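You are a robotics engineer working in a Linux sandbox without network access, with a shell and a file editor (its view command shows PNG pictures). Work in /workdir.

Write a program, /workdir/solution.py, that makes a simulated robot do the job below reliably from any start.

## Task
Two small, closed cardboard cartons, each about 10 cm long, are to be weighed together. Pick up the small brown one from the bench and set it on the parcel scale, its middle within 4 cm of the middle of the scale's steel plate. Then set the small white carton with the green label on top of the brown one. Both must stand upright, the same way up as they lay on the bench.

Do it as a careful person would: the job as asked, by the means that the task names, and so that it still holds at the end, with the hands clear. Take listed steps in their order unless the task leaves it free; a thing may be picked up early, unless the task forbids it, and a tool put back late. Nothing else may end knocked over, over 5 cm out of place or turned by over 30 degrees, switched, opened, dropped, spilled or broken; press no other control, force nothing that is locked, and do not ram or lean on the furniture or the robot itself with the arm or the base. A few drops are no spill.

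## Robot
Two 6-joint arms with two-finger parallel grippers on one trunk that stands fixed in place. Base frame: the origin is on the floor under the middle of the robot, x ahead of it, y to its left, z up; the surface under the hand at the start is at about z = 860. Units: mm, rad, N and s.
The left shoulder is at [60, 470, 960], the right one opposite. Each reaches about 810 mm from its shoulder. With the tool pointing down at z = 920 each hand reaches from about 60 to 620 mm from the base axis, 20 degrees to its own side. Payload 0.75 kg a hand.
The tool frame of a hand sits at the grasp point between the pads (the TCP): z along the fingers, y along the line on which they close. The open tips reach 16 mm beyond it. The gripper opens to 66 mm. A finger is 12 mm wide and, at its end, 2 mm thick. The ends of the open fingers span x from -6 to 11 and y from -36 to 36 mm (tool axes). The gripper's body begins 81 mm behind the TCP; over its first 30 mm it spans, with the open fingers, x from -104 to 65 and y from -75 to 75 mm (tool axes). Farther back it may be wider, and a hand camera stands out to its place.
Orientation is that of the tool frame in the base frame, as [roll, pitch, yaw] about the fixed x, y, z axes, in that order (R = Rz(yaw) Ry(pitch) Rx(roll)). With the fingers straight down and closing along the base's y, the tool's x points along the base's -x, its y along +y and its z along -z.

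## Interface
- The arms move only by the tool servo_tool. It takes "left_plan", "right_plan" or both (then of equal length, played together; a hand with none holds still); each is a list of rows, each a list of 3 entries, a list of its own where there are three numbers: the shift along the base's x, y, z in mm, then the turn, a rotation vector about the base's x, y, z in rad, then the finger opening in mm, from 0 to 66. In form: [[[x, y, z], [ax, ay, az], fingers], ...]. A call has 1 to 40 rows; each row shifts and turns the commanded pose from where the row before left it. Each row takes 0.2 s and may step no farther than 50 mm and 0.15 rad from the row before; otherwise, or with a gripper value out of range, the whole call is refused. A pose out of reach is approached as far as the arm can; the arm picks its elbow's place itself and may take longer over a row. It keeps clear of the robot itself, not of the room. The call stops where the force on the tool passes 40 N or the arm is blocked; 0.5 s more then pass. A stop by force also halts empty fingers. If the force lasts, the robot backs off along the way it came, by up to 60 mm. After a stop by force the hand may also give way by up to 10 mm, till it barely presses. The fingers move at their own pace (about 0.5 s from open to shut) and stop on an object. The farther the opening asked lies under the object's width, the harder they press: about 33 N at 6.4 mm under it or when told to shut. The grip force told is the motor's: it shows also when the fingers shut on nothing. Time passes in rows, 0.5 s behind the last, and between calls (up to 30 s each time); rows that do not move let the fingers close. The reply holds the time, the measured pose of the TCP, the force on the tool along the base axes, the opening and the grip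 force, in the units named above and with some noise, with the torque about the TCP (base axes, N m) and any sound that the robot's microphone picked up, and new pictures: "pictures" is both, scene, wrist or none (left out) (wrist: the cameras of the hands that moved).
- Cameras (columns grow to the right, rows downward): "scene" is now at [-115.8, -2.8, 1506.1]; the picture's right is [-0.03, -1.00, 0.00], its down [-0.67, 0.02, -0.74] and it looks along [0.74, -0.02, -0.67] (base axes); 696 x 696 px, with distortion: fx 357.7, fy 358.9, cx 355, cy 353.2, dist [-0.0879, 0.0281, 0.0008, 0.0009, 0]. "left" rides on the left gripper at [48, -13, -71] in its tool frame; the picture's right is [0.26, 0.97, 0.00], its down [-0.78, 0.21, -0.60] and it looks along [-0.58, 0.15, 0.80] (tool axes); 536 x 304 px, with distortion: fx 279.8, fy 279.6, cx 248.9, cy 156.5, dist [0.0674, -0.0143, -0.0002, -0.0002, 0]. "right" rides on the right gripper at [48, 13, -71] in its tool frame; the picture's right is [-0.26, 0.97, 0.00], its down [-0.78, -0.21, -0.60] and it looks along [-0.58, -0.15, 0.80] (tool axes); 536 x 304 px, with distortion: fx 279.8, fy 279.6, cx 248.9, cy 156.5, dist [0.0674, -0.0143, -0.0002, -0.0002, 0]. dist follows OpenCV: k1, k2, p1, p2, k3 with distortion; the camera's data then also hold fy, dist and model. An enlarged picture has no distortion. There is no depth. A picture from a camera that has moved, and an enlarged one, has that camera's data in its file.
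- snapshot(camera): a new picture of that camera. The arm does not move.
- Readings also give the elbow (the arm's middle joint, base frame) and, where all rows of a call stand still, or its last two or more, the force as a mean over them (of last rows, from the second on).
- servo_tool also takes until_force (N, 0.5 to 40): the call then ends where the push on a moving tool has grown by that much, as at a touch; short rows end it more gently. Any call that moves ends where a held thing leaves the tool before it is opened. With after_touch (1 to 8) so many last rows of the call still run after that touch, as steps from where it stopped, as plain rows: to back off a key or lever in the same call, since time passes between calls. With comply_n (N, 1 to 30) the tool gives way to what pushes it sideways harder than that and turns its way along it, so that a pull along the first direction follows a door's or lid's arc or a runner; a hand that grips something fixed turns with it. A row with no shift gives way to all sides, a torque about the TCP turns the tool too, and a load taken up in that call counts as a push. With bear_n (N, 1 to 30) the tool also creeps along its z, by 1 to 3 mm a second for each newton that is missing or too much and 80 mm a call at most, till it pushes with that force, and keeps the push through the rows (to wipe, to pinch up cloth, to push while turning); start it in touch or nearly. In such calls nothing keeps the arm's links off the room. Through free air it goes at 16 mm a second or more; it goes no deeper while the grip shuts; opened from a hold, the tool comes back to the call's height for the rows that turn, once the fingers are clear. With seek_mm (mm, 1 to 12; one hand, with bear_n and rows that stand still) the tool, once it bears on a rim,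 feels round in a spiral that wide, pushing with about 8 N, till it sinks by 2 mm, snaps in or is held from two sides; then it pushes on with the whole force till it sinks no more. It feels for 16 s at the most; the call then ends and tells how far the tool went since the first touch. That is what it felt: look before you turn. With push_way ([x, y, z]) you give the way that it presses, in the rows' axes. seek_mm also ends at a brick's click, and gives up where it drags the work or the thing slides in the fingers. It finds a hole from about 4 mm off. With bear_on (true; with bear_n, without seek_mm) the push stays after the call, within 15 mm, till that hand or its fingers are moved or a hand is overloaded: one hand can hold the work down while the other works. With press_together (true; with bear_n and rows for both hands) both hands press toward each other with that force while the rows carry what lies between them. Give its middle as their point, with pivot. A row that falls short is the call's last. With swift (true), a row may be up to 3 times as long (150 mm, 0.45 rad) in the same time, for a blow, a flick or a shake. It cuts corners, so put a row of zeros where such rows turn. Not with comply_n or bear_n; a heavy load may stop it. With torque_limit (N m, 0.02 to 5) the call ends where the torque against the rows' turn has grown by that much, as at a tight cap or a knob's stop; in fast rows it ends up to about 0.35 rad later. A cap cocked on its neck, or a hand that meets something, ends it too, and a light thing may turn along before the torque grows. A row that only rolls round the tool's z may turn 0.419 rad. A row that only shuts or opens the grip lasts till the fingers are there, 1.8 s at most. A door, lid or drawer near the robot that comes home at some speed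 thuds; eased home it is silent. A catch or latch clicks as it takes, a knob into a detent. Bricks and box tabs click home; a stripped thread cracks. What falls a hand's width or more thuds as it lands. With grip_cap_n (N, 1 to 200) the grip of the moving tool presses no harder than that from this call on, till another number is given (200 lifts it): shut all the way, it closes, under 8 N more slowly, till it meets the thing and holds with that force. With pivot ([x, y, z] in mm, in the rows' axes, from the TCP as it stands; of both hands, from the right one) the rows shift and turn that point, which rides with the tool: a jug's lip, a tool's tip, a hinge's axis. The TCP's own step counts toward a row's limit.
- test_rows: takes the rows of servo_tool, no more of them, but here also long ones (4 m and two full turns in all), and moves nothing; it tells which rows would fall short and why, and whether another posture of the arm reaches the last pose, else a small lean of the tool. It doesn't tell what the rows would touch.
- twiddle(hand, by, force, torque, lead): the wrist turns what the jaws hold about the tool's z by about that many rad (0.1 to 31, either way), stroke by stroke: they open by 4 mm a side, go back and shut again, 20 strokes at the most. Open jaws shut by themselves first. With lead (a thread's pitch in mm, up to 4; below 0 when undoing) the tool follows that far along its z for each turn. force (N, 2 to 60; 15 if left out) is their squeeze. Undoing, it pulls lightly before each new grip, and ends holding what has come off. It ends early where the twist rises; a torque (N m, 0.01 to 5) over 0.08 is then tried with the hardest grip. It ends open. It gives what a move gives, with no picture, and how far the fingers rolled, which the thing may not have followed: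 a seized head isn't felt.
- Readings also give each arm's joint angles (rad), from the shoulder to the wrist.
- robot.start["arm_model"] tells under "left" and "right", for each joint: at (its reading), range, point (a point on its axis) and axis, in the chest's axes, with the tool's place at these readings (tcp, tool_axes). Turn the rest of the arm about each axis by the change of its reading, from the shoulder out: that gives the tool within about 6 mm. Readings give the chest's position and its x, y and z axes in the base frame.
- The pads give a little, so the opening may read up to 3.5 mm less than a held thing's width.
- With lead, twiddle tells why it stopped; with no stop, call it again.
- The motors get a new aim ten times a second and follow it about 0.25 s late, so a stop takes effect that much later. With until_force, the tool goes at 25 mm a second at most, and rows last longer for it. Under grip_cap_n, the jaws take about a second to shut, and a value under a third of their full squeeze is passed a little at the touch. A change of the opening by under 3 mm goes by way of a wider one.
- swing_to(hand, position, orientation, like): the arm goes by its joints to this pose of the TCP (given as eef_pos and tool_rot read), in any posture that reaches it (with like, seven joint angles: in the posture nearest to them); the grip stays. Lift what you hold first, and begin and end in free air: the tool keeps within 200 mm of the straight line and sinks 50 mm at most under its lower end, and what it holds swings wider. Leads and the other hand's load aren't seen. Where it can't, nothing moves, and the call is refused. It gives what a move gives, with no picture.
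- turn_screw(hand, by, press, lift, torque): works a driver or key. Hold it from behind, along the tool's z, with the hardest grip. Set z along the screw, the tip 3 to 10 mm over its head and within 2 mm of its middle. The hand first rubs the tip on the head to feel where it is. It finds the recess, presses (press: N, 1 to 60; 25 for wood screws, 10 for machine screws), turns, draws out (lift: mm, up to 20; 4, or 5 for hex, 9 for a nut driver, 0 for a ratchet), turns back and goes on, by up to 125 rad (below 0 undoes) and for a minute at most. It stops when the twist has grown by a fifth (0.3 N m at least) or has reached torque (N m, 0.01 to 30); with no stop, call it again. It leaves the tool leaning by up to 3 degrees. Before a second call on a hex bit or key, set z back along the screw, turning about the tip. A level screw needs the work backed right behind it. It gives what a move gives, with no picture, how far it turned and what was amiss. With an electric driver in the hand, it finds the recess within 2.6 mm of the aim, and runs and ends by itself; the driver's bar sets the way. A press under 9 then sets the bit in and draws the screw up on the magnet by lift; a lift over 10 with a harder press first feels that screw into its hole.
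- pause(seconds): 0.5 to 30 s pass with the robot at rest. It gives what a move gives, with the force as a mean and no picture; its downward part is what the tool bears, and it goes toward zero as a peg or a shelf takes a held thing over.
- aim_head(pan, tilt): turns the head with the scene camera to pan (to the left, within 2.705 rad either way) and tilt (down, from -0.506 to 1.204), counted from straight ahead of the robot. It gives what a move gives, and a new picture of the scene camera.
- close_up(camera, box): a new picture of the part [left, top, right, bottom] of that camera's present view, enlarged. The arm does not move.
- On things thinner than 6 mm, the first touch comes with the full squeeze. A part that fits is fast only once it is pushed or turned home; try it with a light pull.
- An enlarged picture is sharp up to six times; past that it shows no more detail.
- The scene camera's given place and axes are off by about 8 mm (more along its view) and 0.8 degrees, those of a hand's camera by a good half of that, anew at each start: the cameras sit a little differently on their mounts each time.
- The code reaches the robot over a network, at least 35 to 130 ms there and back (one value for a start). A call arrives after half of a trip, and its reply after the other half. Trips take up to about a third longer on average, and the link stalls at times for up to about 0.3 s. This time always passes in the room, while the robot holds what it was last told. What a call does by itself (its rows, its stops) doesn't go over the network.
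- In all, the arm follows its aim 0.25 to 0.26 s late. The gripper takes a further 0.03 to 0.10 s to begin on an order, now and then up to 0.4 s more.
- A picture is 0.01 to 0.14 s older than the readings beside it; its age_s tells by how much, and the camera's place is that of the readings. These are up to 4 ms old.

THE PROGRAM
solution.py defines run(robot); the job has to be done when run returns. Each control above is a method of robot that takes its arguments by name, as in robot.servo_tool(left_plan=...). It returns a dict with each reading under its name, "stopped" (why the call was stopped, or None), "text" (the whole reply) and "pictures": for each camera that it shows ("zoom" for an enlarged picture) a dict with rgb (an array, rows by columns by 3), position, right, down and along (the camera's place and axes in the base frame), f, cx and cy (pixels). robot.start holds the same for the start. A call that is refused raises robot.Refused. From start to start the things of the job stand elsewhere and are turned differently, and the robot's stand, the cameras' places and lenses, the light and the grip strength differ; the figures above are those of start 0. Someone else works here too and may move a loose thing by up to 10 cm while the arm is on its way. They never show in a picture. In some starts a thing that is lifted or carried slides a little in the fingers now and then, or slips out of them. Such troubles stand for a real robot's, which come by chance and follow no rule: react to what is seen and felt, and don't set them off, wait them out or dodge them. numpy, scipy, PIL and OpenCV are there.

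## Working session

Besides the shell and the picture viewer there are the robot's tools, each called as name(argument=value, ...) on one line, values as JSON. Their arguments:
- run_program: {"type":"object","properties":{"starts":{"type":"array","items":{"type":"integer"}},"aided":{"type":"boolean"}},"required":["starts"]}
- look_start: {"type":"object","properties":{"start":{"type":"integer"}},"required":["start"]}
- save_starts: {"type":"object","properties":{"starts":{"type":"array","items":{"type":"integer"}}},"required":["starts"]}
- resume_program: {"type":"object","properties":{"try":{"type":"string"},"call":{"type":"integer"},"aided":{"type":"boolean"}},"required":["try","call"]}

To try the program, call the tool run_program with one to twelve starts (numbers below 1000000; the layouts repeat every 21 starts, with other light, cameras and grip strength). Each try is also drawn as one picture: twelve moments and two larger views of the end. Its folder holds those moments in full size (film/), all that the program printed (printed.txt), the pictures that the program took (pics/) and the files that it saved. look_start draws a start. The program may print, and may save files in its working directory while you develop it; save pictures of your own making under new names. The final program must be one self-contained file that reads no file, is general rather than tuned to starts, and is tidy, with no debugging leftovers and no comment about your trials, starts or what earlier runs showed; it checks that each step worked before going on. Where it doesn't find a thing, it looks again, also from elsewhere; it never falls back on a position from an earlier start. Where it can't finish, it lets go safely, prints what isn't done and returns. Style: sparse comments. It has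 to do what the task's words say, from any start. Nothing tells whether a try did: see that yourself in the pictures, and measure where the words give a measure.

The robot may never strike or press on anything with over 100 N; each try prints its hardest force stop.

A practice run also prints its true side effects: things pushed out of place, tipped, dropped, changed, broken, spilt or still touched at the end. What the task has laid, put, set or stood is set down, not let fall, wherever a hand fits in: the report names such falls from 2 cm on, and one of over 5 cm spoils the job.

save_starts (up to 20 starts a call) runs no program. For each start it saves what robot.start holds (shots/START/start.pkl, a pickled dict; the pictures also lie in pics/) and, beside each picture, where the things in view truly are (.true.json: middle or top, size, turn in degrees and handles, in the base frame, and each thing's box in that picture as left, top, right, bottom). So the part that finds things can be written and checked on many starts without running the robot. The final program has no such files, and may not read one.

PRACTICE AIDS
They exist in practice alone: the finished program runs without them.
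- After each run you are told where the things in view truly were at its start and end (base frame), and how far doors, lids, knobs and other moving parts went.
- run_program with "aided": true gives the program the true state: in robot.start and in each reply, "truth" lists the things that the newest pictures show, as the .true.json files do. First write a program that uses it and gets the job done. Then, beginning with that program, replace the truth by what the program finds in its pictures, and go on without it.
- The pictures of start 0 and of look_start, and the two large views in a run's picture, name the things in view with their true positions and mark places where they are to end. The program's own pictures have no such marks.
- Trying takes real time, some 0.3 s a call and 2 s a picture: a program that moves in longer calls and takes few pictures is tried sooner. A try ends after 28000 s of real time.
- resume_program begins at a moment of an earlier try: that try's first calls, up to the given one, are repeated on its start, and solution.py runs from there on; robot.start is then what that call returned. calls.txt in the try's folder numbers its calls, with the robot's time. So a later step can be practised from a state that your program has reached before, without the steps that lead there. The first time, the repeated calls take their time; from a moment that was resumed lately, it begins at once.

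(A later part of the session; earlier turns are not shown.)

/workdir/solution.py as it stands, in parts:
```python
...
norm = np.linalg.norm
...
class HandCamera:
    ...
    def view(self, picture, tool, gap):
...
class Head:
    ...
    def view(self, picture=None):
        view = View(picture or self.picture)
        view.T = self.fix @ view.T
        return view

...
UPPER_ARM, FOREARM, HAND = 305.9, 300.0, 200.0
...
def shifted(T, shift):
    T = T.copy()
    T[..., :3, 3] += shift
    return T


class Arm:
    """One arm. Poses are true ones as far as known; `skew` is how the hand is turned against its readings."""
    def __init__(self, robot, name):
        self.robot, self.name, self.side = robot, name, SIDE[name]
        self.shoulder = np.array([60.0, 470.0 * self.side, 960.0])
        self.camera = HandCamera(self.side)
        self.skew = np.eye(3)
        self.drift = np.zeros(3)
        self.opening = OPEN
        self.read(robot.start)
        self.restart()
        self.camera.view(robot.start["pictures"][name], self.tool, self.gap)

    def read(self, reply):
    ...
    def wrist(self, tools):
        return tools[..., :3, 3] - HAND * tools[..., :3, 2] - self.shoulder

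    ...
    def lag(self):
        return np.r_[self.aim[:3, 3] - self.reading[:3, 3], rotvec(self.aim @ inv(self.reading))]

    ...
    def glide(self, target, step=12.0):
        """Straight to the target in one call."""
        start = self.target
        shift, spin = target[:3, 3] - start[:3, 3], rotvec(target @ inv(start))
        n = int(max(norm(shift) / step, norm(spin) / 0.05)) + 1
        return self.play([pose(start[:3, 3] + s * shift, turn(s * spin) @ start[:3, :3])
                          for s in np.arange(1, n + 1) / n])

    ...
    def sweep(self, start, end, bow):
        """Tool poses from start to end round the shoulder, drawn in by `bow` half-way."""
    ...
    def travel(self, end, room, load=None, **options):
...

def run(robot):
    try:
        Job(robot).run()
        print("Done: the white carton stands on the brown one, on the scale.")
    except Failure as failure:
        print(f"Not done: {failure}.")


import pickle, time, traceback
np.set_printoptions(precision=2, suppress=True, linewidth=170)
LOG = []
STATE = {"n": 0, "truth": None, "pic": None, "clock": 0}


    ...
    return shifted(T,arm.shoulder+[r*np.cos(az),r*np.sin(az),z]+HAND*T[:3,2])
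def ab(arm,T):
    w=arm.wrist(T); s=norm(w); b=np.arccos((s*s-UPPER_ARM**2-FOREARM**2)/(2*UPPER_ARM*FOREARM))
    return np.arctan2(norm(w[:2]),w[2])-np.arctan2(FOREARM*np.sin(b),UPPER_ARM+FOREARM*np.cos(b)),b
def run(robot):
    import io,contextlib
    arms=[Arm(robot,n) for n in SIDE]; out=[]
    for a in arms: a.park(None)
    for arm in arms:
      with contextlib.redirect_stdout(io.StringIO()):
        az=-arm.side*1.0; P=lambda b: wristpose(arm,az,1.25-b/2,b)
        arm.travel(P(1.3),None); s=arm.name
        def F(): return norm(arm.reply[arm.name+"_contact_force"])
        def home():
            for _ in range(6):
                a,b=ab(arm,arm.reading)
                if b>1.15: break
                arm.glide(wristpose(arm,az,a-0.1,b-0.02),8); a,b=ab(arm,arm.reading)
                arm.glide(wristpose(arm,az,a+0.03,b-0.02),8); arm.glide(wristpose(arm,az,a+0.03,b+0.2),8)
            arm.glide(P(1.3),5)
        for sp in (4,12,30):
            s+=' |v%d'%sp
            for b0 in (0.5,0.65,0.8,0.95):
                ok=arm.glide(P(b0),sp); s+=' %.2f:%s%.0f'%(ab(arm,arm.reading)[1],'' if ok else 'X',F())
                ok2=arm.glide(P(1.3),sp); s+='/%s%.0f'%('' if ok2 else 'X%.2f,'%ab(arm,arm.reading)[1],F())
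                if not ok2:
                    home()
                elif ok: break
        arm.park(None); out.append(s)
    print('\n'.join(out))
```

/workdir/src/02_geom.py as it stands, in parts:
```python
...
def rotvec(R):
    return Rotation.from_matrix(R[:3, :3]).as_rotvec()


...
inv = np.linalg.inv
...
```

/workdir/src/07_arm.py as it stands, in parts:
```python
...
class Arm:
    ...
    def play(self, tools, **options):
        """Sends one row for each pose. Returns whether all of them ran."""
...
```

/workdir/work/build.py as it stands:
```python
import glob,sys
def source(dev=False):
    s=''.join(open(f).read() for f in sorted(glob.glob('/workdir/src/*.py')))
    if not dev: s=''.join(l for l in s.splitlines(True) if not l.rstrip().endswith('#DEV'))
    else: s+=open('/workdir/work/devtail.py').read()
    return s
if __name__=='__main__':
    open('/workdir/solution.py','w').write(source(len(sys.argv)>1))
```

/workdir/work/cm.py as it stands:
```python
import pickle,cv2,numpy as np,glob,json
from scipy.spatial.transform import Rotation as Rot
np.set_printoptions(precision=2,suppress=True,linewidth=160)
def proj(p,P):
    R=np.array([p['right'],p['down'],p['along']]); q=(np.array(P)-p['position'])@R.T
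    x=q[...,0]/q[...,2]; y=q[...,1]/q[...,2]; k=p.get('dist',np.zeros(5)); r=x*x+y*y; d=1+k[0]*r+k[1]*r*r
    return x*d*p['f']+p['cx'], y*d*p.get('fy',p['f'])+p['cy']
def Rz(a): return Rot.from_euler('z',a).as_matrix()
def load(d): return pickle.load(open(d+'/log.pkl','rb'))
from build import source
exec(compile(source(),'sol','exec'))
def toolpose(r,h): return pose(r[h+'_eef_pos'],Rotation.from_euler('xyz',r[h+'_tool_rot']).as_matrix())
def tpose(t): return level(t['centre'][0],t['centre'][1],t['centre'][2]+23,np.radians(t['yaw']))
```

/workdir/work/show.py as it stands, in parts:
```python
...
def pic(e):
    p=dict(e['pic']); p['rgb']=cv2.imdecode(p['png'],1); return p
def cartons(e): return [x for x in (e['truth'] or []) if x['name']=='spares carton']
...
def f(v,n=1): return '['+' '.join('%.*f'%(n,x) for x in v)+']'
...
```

run_program(starts=[1,5,17], aided=true)

```text
start 1: the program ran to its end; ended at 70 s after 18 calls; force stops 0; side effects: none; picture: runs/008_start1/film.png
truly, at the start (base frame, mm): spares carton middle [454.0, 119.0, 882.0], turned -34.0 degrees; parcel scale top [630.0, -175.0, 916.0], turned -178.0 degrees; spares carton middle [681.0, 149.0, 882.0], turned 12.0 degrees; tare key middle [536.0, -9.0, 900.0], slid to -0.0 (shut 0.0, open 2.0); tape measure middle [450.0, -404.0, 893.0], turned -90.0 degrees; parcel scale middle [629.0, -143.0, 888.0], turned -178.0 degrees; label drawer middle [429.0, -90.0, 723.0], slid to 0.0 (shut 0.0, open 360.0); front carton flap middle [764.0, 250.0, 1038.0], turned to 112.0 degrees (shut 0.0, open 112.0)
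truly, at the end (base frame, mm): spares carton middle [454.0, 119.0, 882.0], turned -34.0 degrees; parcel scale top [630.0, -175.0, 916.0], turned -178.0 degrees; spares carton middle [681.0, 149.0, 882.0], turned 12.0 degrees; tape measure middle [450.0, -404.0, 893.0], turned -90.0 degrees; tape drawer middle [429.0, -570.0, 723.0], slid to 0.0 (shut 0.0, open 360.0)
truly, parts that move: tare key slides from 0 (shut) to 2 (open) mm: -0 at the start, -0 to -0 on the way, -0 at the end; label drawer slides from 0 (shut) to 360 (open) mm: 0 at the start, 0 to 0 on the way, 0 at the end; front carton flap turns from 0 (shut) to 112 (open) degrees: 112 at the start, 112 to 112 on the way, 112 at the end; tape drawer slides from 0 (shut) to 360 (open) mm: 0 at the start, 0 to 0 on the way, 0 at the end; right carton flap turns from 0 (shut) to 112 (open) degrees: 112 at the start, 112 to 112 on the way, 112 at the end
left |v4 0.54:29/19 |v12 0.53:28/20 |v30 0.53:29/19
right |v4 0.54:35/24 |v12 0.53:36/23 |v30 0.54:32/23

start 5: the program ran to its end; ended at 71 s after 18 calls; force stops 0; side effects: none; picture: runs/008_start5/film.png
truly, at the start (base frame, mm): spares carton middle [456.0, 58.0, 882.0], turned 177.0 degrees; parcel scale top [400.0, -140.0, 916.0], turned 88.0 degrees; spares carton middle [556.0, 220.0, 882.0], turned 37.0 degrees; parcel scale middle [432.0, -141.0, 888.0], turned 88.0 degrees; tare key middle [571.0, -55.0, 900.0], slid to -0.0 (shut 0.0, open 2.0); label drawer middle [379.0, -40.0, 723.0], slid to 0.0 (shut 0.0, open 360.0); tape measure middle [337.0, -400.0, 893.0], turned -90.0 degrees; front carton flap middle [714.0, 300.0, 1038.0], turned to 112.0 degrees (shut 0.0, open 112.0)
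truly, at the end (base frame, mm): spares carton middle [412.0, 147.0, 882.0], turned 174.0 degrees; parcel scale top [400.0, -140.0, 916.0], turned 88.0 degrees; spares carton middle [556.0, 220.0, 882.0], turned 37.0 degrees; tape measure middle [337.0, -400.0, 893.0], turned -90.0 degrees; tape drawer middle [379.0, -520.0, 723.0], slid to 0.0 (shut 0.0, open 360.0); packing slip middle [580.0, -460.0, 860.0]; marker pen middle [540.0, -730.0, 869.0], turned -75.0 degrees
truly, parts that move: tare key slides from 0 (shut) to 2 (open) mm: -0 at the start, -0 to -0 on the way, -0 at the end; label drawer slides from 0 (shut) to 360 (open) mm: 0 at the start, 0 to 0 on the way, 0 at the end; front carton flap turns from 0 (shut) to 112 (open) degrees: 112 at the start, 112 to 112 on the way, 112 at the end; tape drawer slides from 0 (shut) to 360 (open) mm: 0 at the start, 0 to 0 on the way, 0 at the end; right carton flap turns from 0 (shut) to 112 (open) degrees: 112 at the start, 112 to 112 on the way, 112 at the end
left |v4 0.55:33/23 |v12 0.53:33/22 |v30 0.53:31/21
right |v4 0.53:30/20 |v12 0.53:29/20 |v30 0.52:27/18

start 17: the program ran to its end; ended at 70 s after 18 calls; force stops 0; side effects: none; picture: runs/008_start17/film.png
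truly, at the start (base frame, mm): spares carton middle [492.0, 190.0, 882.0], turned -2.0 degrees; parcel scale top [504.0, -169.0, 916.0], turned 101.0 degrees; spares carton middle [497.0, 82.0, 882.0], turned 65.0 degrees; parcel scale middle [536.0, -163.0, 888.0], turned 101.0 degrees; label drawer middle [379.0, -40.0, 723.0], slid to 0.0 (shut 0.0, open 360.0); tare key middle [652.0, -49.0, 900.0], slid to -0.0 (shut 0.0, open 2.0); tape measure middle [400.0, -437.0, 893.0], turned -90.0 degrees
truly, at the end (base frame, mm): spares carton middle [492.0, 190.0, 882.0], turned -2.0 degrees; parcel scale top [504.0, -169.0, 916.0], turned 101.0 degrees; spares carton middle [497.0, 82.0, 882.0], turned 65.0 degrees; tape measure middle [400.0, -437.0, 893.0], turned -90.0 degrees; tape drawer middle [379.0, -520.0, 723.0], slid to 0.0 (shut 0.0, open 360.0); packing slip middle [580.0, -460.0, 860.0]; marker pen middle [540.0, -730.0, 869.0], turned -75.0 degrees
truly, parts that move: label drawer slides from 0 (shut) to 360 (open) mm: 0 at the start, 0 to 0 on the way, 0 at the end; tare key slides from 0 (shut) to 2 (open) mm: -0 at the start, -0 to -0 on the way, -0 at the end; tape drawer slides from 0 (shut) to 360 (open) mm: 0 at the start, 0 to 0 on the way, 0 at the end; front carton flap turns from 0 (shut) to 112 (open) degrees: 112 at the start, 112 to 112 on the way, 112 at the end; right carton flap turns from 0 (shut) to 112 (open) degrees: 112 at the start, 112 to 112 on the way, 112 at the end
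left |v4 0.52:30/21 |v12 0.53:29/21 |v30 0.54:28/20
right |v4 0.54:33/22 |v12 0.53:32/21 |v30 0.51:30/21
```

```bash
cd /workdir && sed -n 27,33p runs/007_start3/calls.txt | cut -c1-150; python - <<'E'
import sys; sys.path.insert(0,'work')
from show import *
L=load('runs/007_start3'); e=[e for e in L if e['tag']=='play' and e['call']==33][0]; end=e['aim']
from build import source
s=source(True).replace('        self.camera.view(robot.start["pictures"][name], self.tool, self.gap)\n','')+'''
def run(robot):
    arm=Arm(robot,"right"); arm.opening=0
    end=np.array(%r); start=shifted(arm.tool,(0,0,70)); end=shifted(end,(0,0,50))
    def P(t): print(t,arm.reading[:3,3],arm.lag()[:3],arm.reply["right_contact_force"],arm.reply["right_joint angles"][3],arm.gap)
    arm.glide(start); P("up")
    load=np.zeros((1,3))
    for k in range(2):
        arm.travel(end,None,load); P("in")
        arm.travel(start,None,load); P("out")
    for s in np.linspace(0,1,9)[1:]:
        arm.glide(arm.sweep(start,end,0)[int(s*159)],8); P("step")
'''%(end.round(5).tolist(),)
open('solution.py','w').write(s)
E
```

```text
27 44.3 s servo_tool
28 46.0 s servo_tool
29 46.8 s servo_tool
30 47.5 s servo_tool
31 50.4 s servo_tool
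32 51.2 s servo_tool
33 56.1 s servo_tool
```

resume_program(try="runs/007_start3", call=30, aided=true)

```text
start 3: the program ran to its end; ended at 67 s after 13 calls; force stops 10, the hardest at 40 N; side effects: spares is still touched; picture: runs/009_start3/film.png
truly, at the start (base frame, mm): spares carton middle [383.0, 126.0, 882.0], turned 65.0 degrees; parcel scale top [540.0, -150.0, 916.0], turned -90.0 degrees; spares carton middle [646.0, 99.0, 882.0], turned 128.0 degrees; tare key middle [372.0, -240.0, 900.0], slid to -0.0 (shut 0.0, open 2.0); parcel scale middle [507.0, -150.0, 888.0], turned -90.0 degrees; label drawer middle [379.0, -140.0, 723.0], slid to 0.0 (shut 0.0, open 360.0); tape measure middle [400.0, -400.0, 893.0], turned -90.0 degrees
truly, at the end (base frame, mm): spares carton middle [437.0, 48.0, 888.0], turned 81.0 degrees; spares carton middle [646.0, 99.0, 882.0], turned 128.0 degrees; parcel scale middle [507.0, -151.0, 888.0], turned -90.0 degrees; label drawer middle [379.0, -140.0, 723.0], slid to 0.0 (shut 0.0, open 360.0); tare key middle [372.0, -241.0, 900.0], slid to -0.0 (shut 0.0, open 2.0); front carton flap middle [714.0, 200.0, 1038.0], turned to 112.0 degrees (shut 0.0, open 112.0); right carton flap middle [830.0, 49.0, 1031.0], turned to 112.0 degrees (shut 0.0, open 112.0); packing carton middle [830.0, 200.0, 925.0], turned -90.0 degrees; tape measure middle [400.0, -400.0, 893.0], turned -90.0 degrees
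truly, parts that move: tare key slides from 0 (shut) to 2 (open) mm: -0 at the start, -0 to -0 on the way, -0 at the end; label drawer slides from 0 (shut) to 360 (open) mm: 0 at the start, 0 to 0 on the way, 0 at the end; tape drawer slides from 0 (shut) to 360 (open) mm: 0 at the start, 0 to 0 on the way, 0 at the end; front carton flap turns from 0 (shut) to 112 (open) degrees: 112 at the start, 112 to 112 on the way, 112 at the end; right carton flap turns from 0 (shut) to 112 (open) degrees: 112 at the start, 112 to 112 on the way, 112 at the end
); the commanded pose is now the measured one
in [408.9 108.7 966. ] [0. 0. 0.] [-10.9, -18.1, -5.3] 0.504 59.7
out [390.  119.5 955.2] [-0.8  0.   9.2] [7.6, 11.4, 1.7] 0.571 59.7
The right arm stopped: stopped in row 6 (right hand): the force on the tool passed its limit at 40 N (the readings are from after the stop); the commanded pose is now the measured one
in [409.9 101.4 941.8] [0. 0. 0.] [-19.5, -27.8, -8.4] 0.613 59.7
out [389.1 119.9 956.8] [ 0.1 -0.4  7.6] [-10.8, -20.1, -7.9] 0.569 59.7
The right arm stopped: stopped in row 5 (right hand): the force on the tool passed its limit at 40 N (the readings are from after the stop); the commanded pose is now the measured one
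step [411.6 102.6 946.8] [0. 0. 0.] [1.2, 1.6, 0.3] 0.6 59.7
The right arm stopped: stopped in row 5 (right hand): the force on the tool passed its limit at 40 N (the readings are from after the stop); the commanded pose is now the measured one
step [423.   89.2 934.1] [0. 0. 0.] [-5.3, -7.9, -1.3] 0.641 59.7
The right arm stopped: stopped in row 5 (right hand): the force on the tool passed its limit at 40 N (the readings are from after the stop); the commanded pose is now the measured one
step [433.2  75.8 922. ] [0. 0. 0.] [-5.2, -8.9, -2.9] 0.684 59.3
The right arm stopped: stopped in row 5 (right hand): the force on the tool passed its limit at 40 N (the readings are from after the stop); the commanded pose is now the measured one
step [445.1  58.1 913.2] [0. 0. 0.] [-12.3, -14.5, -2.7] 0.731 59.3
The right arm stopped: stopped in row 6 (right hand): the force on the tool passed its limit at 40 N (the readings are from after the stop); the commanded pose is now the measured one
step [452.6  44.4 903.7] [0. 0. 0.] [5.1, 5.3, 1.4] 0.764 59.3
The right arm stopped: stopped in row 4 (right hand): the force on the tool passed its limit at 40 N (the readings are from after the stop); the commanded pose is now the measured one
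step [447.8  43.5 898.2] [0. 0. 0.] [-2.2, -2.9, -1.6] 0.789 59.3
The right arm stopped: stopped in row 4 (right hand): the force on the tool passed its limit at 40 N (the readings are from after the stop); the commanded pose is now the measured one
step [444.6  42.8 896.3] [0. 0. 0.] [-9.9, -10.2, -2.9] 0.812 59.3
The right arm stopped: stopped in row 4 (right hand): the force on the tool passed its limit at 40 N (the readings are from after the stop); the commanded pose is now the measured one
step [440.7  41.1 895.8] [0. 0. 0.] [-17.9, -19.9, -3.4] 0.84 59.3
```

```bash
cd /workdir && cat > work/exp1.py <<'E'
import sys; sys.path.insert(0,'work')
from build import source
s=source(True).replace('        self.camera.view(robot.start["pictures"][name], self.tool, self.gap)\n','')+'''
def ab(arm,T):
    w=arm.wrist(T); s=norm(w); b=np.arccos((s*s-UPPER_ARM**2-FOREARM**2)/(2*UPPER_ARM*FOREARM))
    return np.array([np.arctan2(norm(w[:2]),w[2])-np.arctan2(FOREARM*np.sin(b),UPPER_ARM+FOREARM*np.cos(b)),b])
def at(arm,T,a,b):
    w=arm.wrist(T); r=UPPER_ARM*np.sin(a)+FOREARM*np.sin(a+b); z=UPPER_ARM*np.cos(a)+FOREARM*np.cos(a+b)
    return shifted(T,np.r_[w[:2]*r/norm(w[:2]),z]-w)
def run(robot):
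    import io,contextlib
    arm=Arm(robot,"right"); arm.opening=0; out=[]
    T=arm.tool
    def P(ok=True):
        F=np.array(arm.reply["right_contact_force"]); w=arm.wrist(arm.reading); w/=norm(w); q=arm.reply["right_joint angles"]
        return " %s(%.2f,%.2f z%d Fs%.0f Ft%.0f)"%("" if ok else "X",q[1],q[3],arm.reading[2,3],F@w,(F-w*(F@w))[2])
    with contextlib.redirect_stdout(io.StringIO()):
        go=lambda a,b,v=8: P(arm.glide(at(arm,T,a,b),v))
        s="up"+go(0.74,0.55)
        # staircase
        a,b=0.74,0.55
        for k in range(6):
            a-=0.05; s+="\\n"+go(a-0.04,b-0.02); s+=go(a+0.02,b-0.02); b+=0.1; s+=go(a+0.02,b+0.02); s+=go(a+0.02,b-0.02)
        s+="\\nout"+go(0.74,0.55)+"\\nin"
        for b in np.arange(0.6,1.3,0.1): s+=go(0.74-(b-.55)/2-0.03,b,4)
    print(s)
'''
open('solution.py','w').write(s)
E
python work/exp1.py
```

```text
(no output)
```

resume_program(try="runs/007_start3", call=30, aided=true)

```text
start 3: the program ran to its end; ended at 106 s after 33 calls; force stops 2, the hardest at 40 N; side effects: spares is still touched; picture: runs/010_start3/film.png
truly, at the start (base frame, mm): spares carton middle [383.0, 126.0, 882.0], turned 65.0 degrees; parcel scale top [540.0, -150.0, 916.0], turned -90.0 degrees; spares carton middle [646.0, 99.0, 882.0], turned 128.0 degrees; tare key middle [372.0, -240.0, 900.0], slid to -0.0 (shut 0.0, open 2.0); parcel scale middle [507.0, -150.0, 888.0], turned -90.0 degrees; label drawer middle [379.0, -140.0, 723.0], slid to 0.0 (shut 0.0, open 360.0); tape measure middle [400.0, -400.0, 893.0], turned -90.0 degrees
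truly, at the end (base frame, mm): spares carton middle [308.0, -3.0, 1044.0], turned 65.0 degrees; parcel scale top [540.0, -150.0, 916.0], turned -90.0 degrees; spares carton middle [646.0, 99.0, 882.0], turned 128.0 degrees; tare key middle [372.0, -240.0, 900.0], slid to -0.0 (shut 0.0, open 2.0); parcel scale middle [507.0, -150.0, 888.0], turned -90.0 degrees; label drawer middle [379.0, -140.0, 723.0], slid to 0.0 (shut 0.0, open 360.0); tape measure middle [400.0, -400.0, 893.0], turned -90.0 degrees
truly, parts that move: tare key slides from 0 (shut) to 2 (open) mm: -0 at the start, -0 to -0 on the way, -0 at the end; label drawer slides from 0 (shut) to 360 (open) mm: 0 at the start, 0 to 0 on the way, 0 at the end; front carton flap turns from 0 (shut) to 112 (open) degrees: 112 at the start, 112 to 112 on the way, 112 at the end
up (0.64,0.59 z1095 Fs-6 Ft-9)
 (0.58,0.51 z1148 Fs-8 Ft-8) (0.58,0.51 z1152 Fs-1 Ft2) (0.56,0.73 z1100 Fs23 Ft-2) (0.56,0.69 z1109 Fs-29 Ft-1)
 (0.51,0.64 z1144 Fs-7 Ft-9) (0.51,0.66 z1146 Fs-13 Ft2) (0.50,0.86 z1092 Fs23 Ft-4) (0.50,0.82 z1101 Fs-24 Ft-2)
 (0.44,0.78 z1139 Fs-7 Ft-9) (0.45,0.78 z1143 Fs-1 Ft2) (0.44,0.95 z1095 Fs14 Ft-1) (0.44,0.92 z1100 Fs-26 Ft-1)
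 (0.39,0.88 z1134 Fs-8 Ft-8) (0.39,0.88 z1140 Fs8 Ft3) (0.38,1.06 z1087 Fs16 Ft-1) (0.39,1.03 z1094 Fs-23 Ft-2)
 (0.33,1.00 z1127 Fs-3 Ft-9) (0.33,1.00 z1131 Fs5 Ft2) (0.33,1.17 z1080 Fs14 Ft-1) (0.33,1.14 z1090 Fs-25 Ft-1)
 (0.26,1.13 z1119 Fs-7 Ft-8) (0.27,1.12 z1123 Fs0 Ft2) (0.27,1.28 z1076 Fs11 Ft-0) (0.27,1.26 z1081 Fs-21 Ft-1)
out (0.61,0.55 z1127 Fs-39 Ft2)
in X(0.60,0.59 z1116 Fs18 Ft-1) X(0.58,0.70 z1091 Fs-10 Ft-0) (0.43,0.98 z1082 Fs32 Ft-8) (0.38,1.08 z1078 Fs29 Ft-9) (0.33,1.18 z1072 Fs27 Ft-9) (0.27,1.28 z1064 Fs25 Ft-8) (0.22,1.39 z1057 Fs23 Ft-8)
```

```bash
cd /workdir
python work/show.py runs/007_start1 sight,miss,move,grip,inspect 0 150 | cut -c1-120 | head -50; python work/show.py runs/007_start1 play 12 44 | cut -c1-100
```

```text
9 move left c5.5 t10 s0 d17 l0.0 from[459 80 906] to[440 60 906] -105
11 sight m1.00 d[-9.4 32.7 1.5] rot[-2.1 -1.3 5.0] skew[0.0 0.0 0.0] true[454 119 905]
13 sight m1.00 d[1.0 0.8 0.4] rot[-0.1 -0.4 -0.1] skew[2.1 1.3 -5.0] true[454 119 905]
13 miss [5.4 -3.1 16.8] c30
15 sight m1.00 d[-0.1 -0.2 0.3] rot[-0.4 0.3 -0.1] skew[2.2 1.6 -4.9] true[454 119 905]
15 miss [0.9 -0.1 1.8] c18
20 sight m1.00 d[-0.1 0.0 0.3] rot[-0.1 0.1 0.1] skew[2.6 1.4 -4.8] true[454 119 905]
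20 miss [-0.7 0.4 -4.7] c8
41 move left c5.5 t5 s0 d17 l0.0 from[459 80 906] to[440 60 906] -105
43 sight m0.99 d[-8.9 34.1 2.2] rot[1.2 0.1 0.3] skew[2.8 1.2 -4.9] true[454 119 905]
45 sight m0.99 d[0.8 0.9 -0.0] rot[-0.2 -0.5 -0.2] skew[1.5 1.0 -5.3] true[454 119 905]
45 miss [3.0 -3.8 18.1] c30
47 sight m0.99 d[-0.1 -0.3 0.2] rot[-0.3 0.0 0.0] skew[1.8 1.6 -5.1] true[454 119 905]
47 miss [0.3 0.6 2.1] c18
49 sight m0.99 d[0.3 0.1 0.3] rot[-0.0 0.0 0.0] skew[2.0 1.6 -5.1] true[454 119 905]
49 miss [-0.4 0.5 -1.2] c8
68 move left c5.6 t5 s0 d17 l0.0 from[459 80 906] to[440 60 906] -105
70 sight m0.99 d[-9.1 33.1 1.8] rot[0.4 0.2 0.2] skew[2.1 1.6 -5.1] true[454 119 905]
72 sight m0.99 d[1.1 1.3 -0.0] rot[-0.1 -0.3 -0.2] skew[1.6 1.3 -5.3] true[454 119 905]
72 miss [3.7 -2.4 18.0] c30
74 sight m0.99 d[-0.3 -0.3 0.5] rot[-0.3 0.1 -0.0] skew[1.8 1.7 -5.1] true[454 119 905]
74 miss [-0.2 -0.7 2.7] c18
76 sight m0.99 d[0.0 -0.1 0.0] rot[-0.0 0.1 0.1] skew[2.1 1.5 -5.1] true[454 119 905]
76 miss [0.5 -0.3 -0.9] c8
94 move left c6.1 t25 s0 d17 l0.0 from[456 94 906] to[440 60 906] -135
96 sight m0.99 d[-8.9 17.6 4.1] rot[-2.0 1.4 -0.9] skew[2.1 1.5 -5.1] true[454 119 905]
98 sight m0.99 d[1.2 0.7 0.0] rot[-0.1 0.2 0.0] skew[4.2 0.2 -4.2] true[454 119 905]
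98 miss [-0.1 -1.7 -4.7] c30
100 sight m0.99 d[-0.0 -0.0 -0.3] rot[0.2 -0.3 0.1] skew[4.3 -0.0 -4.2] true[454 119 905]
100 miss [3.2 0.2 2.0] c18
102 sight m0.99 d[0.3 0.1 -0.1] rot[0.2 -0.3 0.0] skew[4.1 0.3 -4.3] true[454 119 905]
102 miss [2.3 0.2 -0.5] c8
110 grip l z[451.8 114.5 893.9] lag[-2.1 0.4 -0.8] b[5 -2 0] F[-0 -1 4] g59.6 
111 inspect m0.96 d[-0.1 -1.0 1.4] rot[-0.3 -0.1 0.8] y-1.0 [([457.0, 119.0, 883.0], -34.0, 0), ([681.0, 149.0, 882.0], 
116 inspect m0.97 d[1.7 0.8 -0.7] rot[-0.0 -0.4 -0.5] y-0.2 [([436.0, 63.0, 917.0], -139.0, 4), ([681.0, 149.0, 882.0], 
123 grip l z[440.6 60.1 890.9] lag[-0.6 -0.5 -0.1] b[1 -2 5] F[-10 8 -2] g66.0 
137 move right c1.8 t35 s0 d17 l0.0 from[440 56 906] to[642 -183 962] 21
139 sight m0.92 d[-4.4 20.7 4.9] rot[0.2 -4.0 0.9] skew[0.0 0.0 0.0] true[440 63 905]
141 sight m0.95 d[-1.1 -0.3 1.2] rot[-0.5 -0.6 0.3] skew[-0.2 4.0 -0.9] true[440 63 905]
141 miss [4.8 -3.5 0.9] c30
143 sight m0.95 d[0.0 -0.0 0.2] rot[-0.3 -0.2 0.0] skew[0.4 4.6 -1.1] true[440 63 905]
143 miss [-0.0 -0.2 -0.4] c18
148 sight m0.92 d[-0.1 -0.0 0.4] rot[-0.2 -0.0 -0.1] skew[0.7 4.8 -1.1] true[440 63 905]
148 miss [3.6 -0.3 3.4] c8
12 play l z[437.6 118.2 938.0] lag[2.7 0.9 17.0] b[0 0 0] F[16 -16 -0] g66.0 
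14 play l z[442.3 118.9 941.7] lag[0.6 -0.0 1.7] b[3 0 15] F[15 -15 -0] g66.0 
16 play l z[444.8 118.1 937.4] lag[-0.4 -0.2 -3.8] b[3 0 17] F[12 -12 2] g66.0 
17 play l z[444.1 118.9 937.9] lag[0.3 -1.0 -4.3] b[3 -0 14] F[-8 6 -5] g66.0 
18 play l z[443.9 118.6 938.0] lag[0.5 -0.7 -4.4] b[3 -1 10] F[-2 1 -1] g66.0 
19 play l z[444.3 118.4 938.6] lag[0.1 -0.5 -5.0] b[3 -2 6] F[-10 8 0] g66.0 
21 play l z[445.5 117.7 935.2] lag[-0.2 -0.3 -7.6] b[3 -2 6] F[-8 6 2] g66.0 
22 play l z[446.5 117.0 930.2] lag[-0.3 -0.2 -8.5] b[2 -1 6] F[-2 3 4] g66.0 
23 play l z[447.6 117.4 923.5] lag[-0.5 -1.2 -7.8] b[1 -1 5] F[-2 3 3] g66.0 
24 play l z[447.7 116.1 919.7] lag[0.3 -0.4 -10.0] b[-1 -1 5] F[2 -1 6] g66.0 
25 play l z[445.9 116.4 919.1] lag[1.6 -0.4 -3.1] b[-1 -1 5] F[-4 5 -1] g66.0 
26 play l z[444.5 116.2 921.0] lag[2.6 0.1 1.4] b[1 -1 5] F[-10 8 -4] g66.0 
27 play l z[445.9 116.5 923.7] lag[0.7 0.1 5.0] b[3 -1 5] F[-8 6 -6] g66.0 
28 play l z[447.0 117.2 925.3] lag[-0.9 -0.3 9.7] b[4 -1 5] F[-3 3 -8] g66.0 
29 play l z[447.3 117.5 926.4] lag[-1.6 -0.3 15.0] b[4 -2 5] F[8 -7 -5] g66.0 
30 play l z[447.5 117.2 931.9] lag[-2.3 0.3 15.8] b[3 -3 6] F[4 -3 -6] g66.0 
31 play l z[446.0 117.2 938.2] lag[-1.3 0.6 15.9] b[2 -4 5] F[1 -1 -9] g66.0 
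32 play l z[446.1 116.9 944.3] lag[-1.8 1.2 16.1] b[2 -4 5] F[2 0 -9] g66.0 
33 play l z[445.6 117.2 951.5] lag[-1.8 1.2 15.2] b[2 -3 5] F[6 -6 -6] g66.0 
34 play l z[444.1 118.1 956.7] lag[-0.8 0.6 16.4] b[1 -3 5] F[1 0 -8] g66.0 
35 play l z[444.3 117.7 962.9] lag[-1.4 1.3 16.5] b[2 -3 5] F[2 0 -8] g66.0 
36 play l z[232.9 520.7 1083.9] lag[-2.9 -0.7 -3.9] b[0 -0 0] F[10 1 5] g66.0 
42 play l z[442.3 93.0 964.2] lag[-0.3 -2.6 -0.2] b[0 -0 0] F[-14 16 -5] g66.0 
44 play l z[443.1 113.6 936.3] lag[2.6 1.8 18.2] b[0 -0 0] F[17 -17 1] g66.0 
```

```bash
cd /workdir
cat > work/ev.py <<'E'
import sys; sys.path.insert(0,'work')
from show import *
def events(d):
    L=load(d); s=''; 
    last=None
    for e in L:
        if e['tag']=='scene':
            C=[(x['centre'],x['yaw'],x['tilt']) for x in cartons(e)]; P=[x['top'] for x in e['truth'] if 'top' in x and x['name']=='parcel scale'] if e['truth'] else []
            t=' '.join('(%d,%d,%d %d%s)'%(*c,y,' T%d'%k if k else '') for c,y,k in C)+(' P%d,%d'%tuple(P[0][:2]) if P else '')
            if t!=last and e['call']>3: s+='\n  %d %s'%(e['call'],t)
            last=t
        if e['tag']=='move': s+=' >%s t%.0f'%(e['arm'][0].upper(),np.degrees(e['move']['grasp'][0]))
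        if e['tag']=='inspect':
            D=inv(e['expected'])@e['T']; s+=' i(%.2f %.0fmm %.0fd)'%(e['match'],norm(D[:3,3]),np.degrees(norm(rotvec(D))))
        if e.get('stopped') and e['tag']=='play': s+=' STOP[%s %s]'%('slip' if 'left the' in e['stopped'] else 'force',f(e['reading'][:3,3],0))
    print(d,s)
if __name__=='__main__':
    for d in sys.argv[1:]: events(d)
E
python work/ev.py runs/007_start{2,3,6,17}; python work/ev.py runs/007_start5 | head -4
```

```text
runs/007_start2  >L t15
  13 (403,169,882 -12) (700,173,882 -168) P543,-92 >L t0 i(0.93 1mm 0d) i(0.90 1mm 1d)
  58 (292,124,882 -90) (700,173,882 -168) P543,-92 >R t25 i(0.90 3mm 1d) i(0.94 2mm 1d)
  101 (551,-94,938 -151) (700,173,882 -168) >L t50 i(0.00 0mm 0d) i(0.00 0mm 0d)
  151 (551,-94,938 -151) (323,147,882 75) P543,-92 >R t30 i(0.48 18mm 5d) STOP[force [386 98 948]] i(0.45 43mm 16d) STOP[force [385 97 944]]
runs/007_start3  >R t35 i(0.00 0mm 0d) STOP[force [452 51 950]] i(0.00 0mm 0d)
  49 (540,-144,938 87) (646,99,882 128) P540,-150 >L t40 i(0.00 0mm 0d) i(0.92 10mm 4d)
  96 (540,-144,938 87) (353,90,882 -150) P540,-150 >R t35 i(0.00 0mm 0d) STOP[slip [388 78 961]]
  133 (540,-144,938 87) (357,88,882 -148) P540,-150 >R t35 i(0.00 0mm 0d) i(0.74 9mm 3d)
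  178 (541,-144,938 87) (547,-146,983 -95) P540,-150
runs/007_start6  >L t0
  13 (337,203,882 93) (622,250,882 -92) P524,-117 >L t0 i(0.97 0mm 1d) i(0.96 0mm 0d)
  58 (320,115,882 75) (622,250,882 -92) P524,-117 >R t25 i(0.92 2mm 0d) i(0.89 1mm 0d)
  101 (528,-119,938 10) (622,250,882 -92) >L t45
  132 (528,-119,938 10) (622,250,882 -92) P524,-117 >L t20 i(0.97 1mm 1d) STOP[force [610 238 900]] i(0.97 0mm 0d)
  174 (528,-119,938 10) (316,149,882 -106) P524,-117 >R t35 i(0.43 29mm 5d) i(0.92 6mm 2d)
  218 (528,-119,938 10) (536,-120,983 -168) P524,-117
runs/007_start17  >L t-5 i(0.94 0mm 1d) STOP[slip [455 132 960]]
  40 (491,194,882 -3) (497,82,882 65) P504,-169 >L t-5 i(0.94 1mm 1d) i(0.94 3mm 2d)
  90 (351,32,882 15) (497,82,882 65) P504,-169 >R t15 i(0.89 0mm 0d) i(0.96 6mm 1d)
  133 (510,-165,938 -19) (497,82,882 65) >L t30
  163 (510,-165,938 -19) (497,82,882 65) P504,-169 >L t-25
  192 (510,-165,938 -19) (497,82,882 65) >R t40 i(0.00 0mm 0d) STOP[force [506 50 932]] i(0.00 0mm 0d) STOP[force [494 16 931]]
runs/007_start5  >L t10 i(0.96 1mm 0d) i(0.97 26mm 7d)
  51 (283,80,882 90) (556,220,882 37) P400,-140 >R t15 i(0.94 1mm 0d) STOP[force [312 65 958]] i(0.94 18mm 3d) STOP[force [311 63 944]] STOP[force [338 -17 930]]
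  89 (334,-15,882 5) (556,220,882 37) P400,-188 >R t0 >R t0 >R t0
  170 (334,-15,882 5) (556,220,882 37) P399,-191 >R t-20 >R t0 >R t25
```

```bash
cd /workdir && for s in 5 17 2 3; do python work/show.py runs/007_start$s inspect | cut -c1-125 | grep -v "m0.00"; done; python - <<'E'
import sys; sys.path.insert(0,'/workdir/work')
from show import *
ims=[]
for d,cs in (('007_start5',None),('007_start2',None),('007_start3',None)):
    I=[e for e in load('runs/'+d) if e['tag']=='inspect']
    I=I[:4] if d[-1]=='5' else I[4:8] if d[-1]=='2' else I[2:4]+I[5:7]
    ims.append(np.hstack([cv2.resize(pic(e)['rgb'][...,::-1],None,fx=.62,fy=.62) for e in I]))
cv2.imwrite('work/m.png',np.vstack(ims))
E
```

```text
27 inspect m0.96 d[-0.5 0.5 -0.0] rot[-0.2 -0.2 -0.1] y-0.5 [([456.0, 58.0, 882.0], 177.0, 0), ([556.0, 220.0, 882.0], 37.0, 
32 inspect m0.97 d[-2.5 -0.9 -26.0] rot[0.3 1.3 7.1] y0.6 [([283.0, 81.0, 886.0], 98.0, 1), ([556.0, 220.0, 882.0], 37.0, 0)]
71 inspect m0.94 d[0.4 0.2 -0.4] rot[0.1 -0.4 -0.2] y0.2 [([284.0, 80.0, 882.0], 90.0, 0), ([556.0, 220.0, 882.0], 37.0, 0)]
75 inspect m0.94 d[-1.9 -0.3 -17.9] rot[-0.6 -2.7 -0.3] y-0.0 [([310.0, 65.0, 935.0], 70.0, 2), ([556.0, 220.0, 882.0], 37.0,
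25 inspect m0.94 d[-0.3 -0.3 0.0] rot[0.5 -0.0 -0.0] y-0.3 [([492.0, 190.0, 882.0], -2.0, 0), ([497.0, 82.0, 882.0], 65.0, 0)
62 inspect m0.94 d[-0.7 -0.3 -0.4] rot[0.1 -0.5 -0.1] y-0.3 [([491.0, 194.0, 883.0], -3.0, 0), ([497.0, 82.0, 882.0], 65.0, 0
67 inspect m0.94 d[1.0 0.2 -3.3] rot[1.2 1.2 -0.1] y-0.1 [([353.0, 40.0, 914.0], 15.0, 2), ([497.0, 82.0, 882.0], 65.0, 0)]
111 inspect m0.89 d[0.3 -0.3 0.2] rot[0.3 -0.0 -0.4] y-0.3 [([351.0, 31.0, 883.0], 15.0, 0), ([497.0, 82.0, 882.0], 65.0, 0)]
116 inspect m0.96 d[0.3 0.1 -6.2] rot[-0.6 1.2 0.2] y-0.1 [([510.0, -162.0, 950.0], -18.0, 4), ([497.0, 82.0, 882.0], 65.0, 0
32 inspect m0.93 d[-0.9 -0.5 -0.2] rot[-0.1 -0.1 -0.2] y-0.5 [([403.0, 170.0, 883.0], -12.0, 0), ([700.0, 173.0, 882.0], -168
37 inspect m0.90 d[-0.4 -0.0 0.5] rot[-0.8 0.4 -0.6] y-0.5 [([289.0, 129.0, 910.0], -90.0, 3), ([700.0, 173.0, 882.0], -168.0
79 inspect m0.90 d[2.0 0.1 2.2] rot[-0.8 -0.7 -0.1] y-0.1 [([291.0, 124.0, 883.0], -90.0, 0), ([700.0, 173.0, 882.0], -168.0,
84 inspect m0.94 d[-2.0 0.3 -0.6] rot[0.0 0.4 -0.6] y-0.4 [([552.0, -92.0, 945.0], -150.0, 2), ([700.0, 173.0, 882.0], -168.0
173 inspect m0.48 d[18.3 0.2 -0.6] rot[-1.8 3.9 3.1] y0.1 [([551.0, -94.0, 938.0], -151.0, 0), ([323.0, 147.0, 882.0], 75.0, 
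176 inspect m0.45 d[35.9 23.9 1.8] rot[10.2 2.8 -12.2] y23.8 [([551.0, -94.0, 938.0], -151.0, 0), ([385.0, 104.0, 908.0], 65.
76 inspect m0.92 d[-4.3 -0.5 -8.9] rot[-0.1 3.5 0.4] y0.5 [([540.0, -144.0, 938.0], 87.0, 0), ([359.0, 97.0, 907.0], -149.0, 
161 inspect m0.74 d[-0.6 -0.7 -9.4] rot[1.3 2.4 -1.9] y0.7 [([540.0, -144.0, 938.0], 87.0, 0), ([548.0, -141.0, 996.0], -95.0
```

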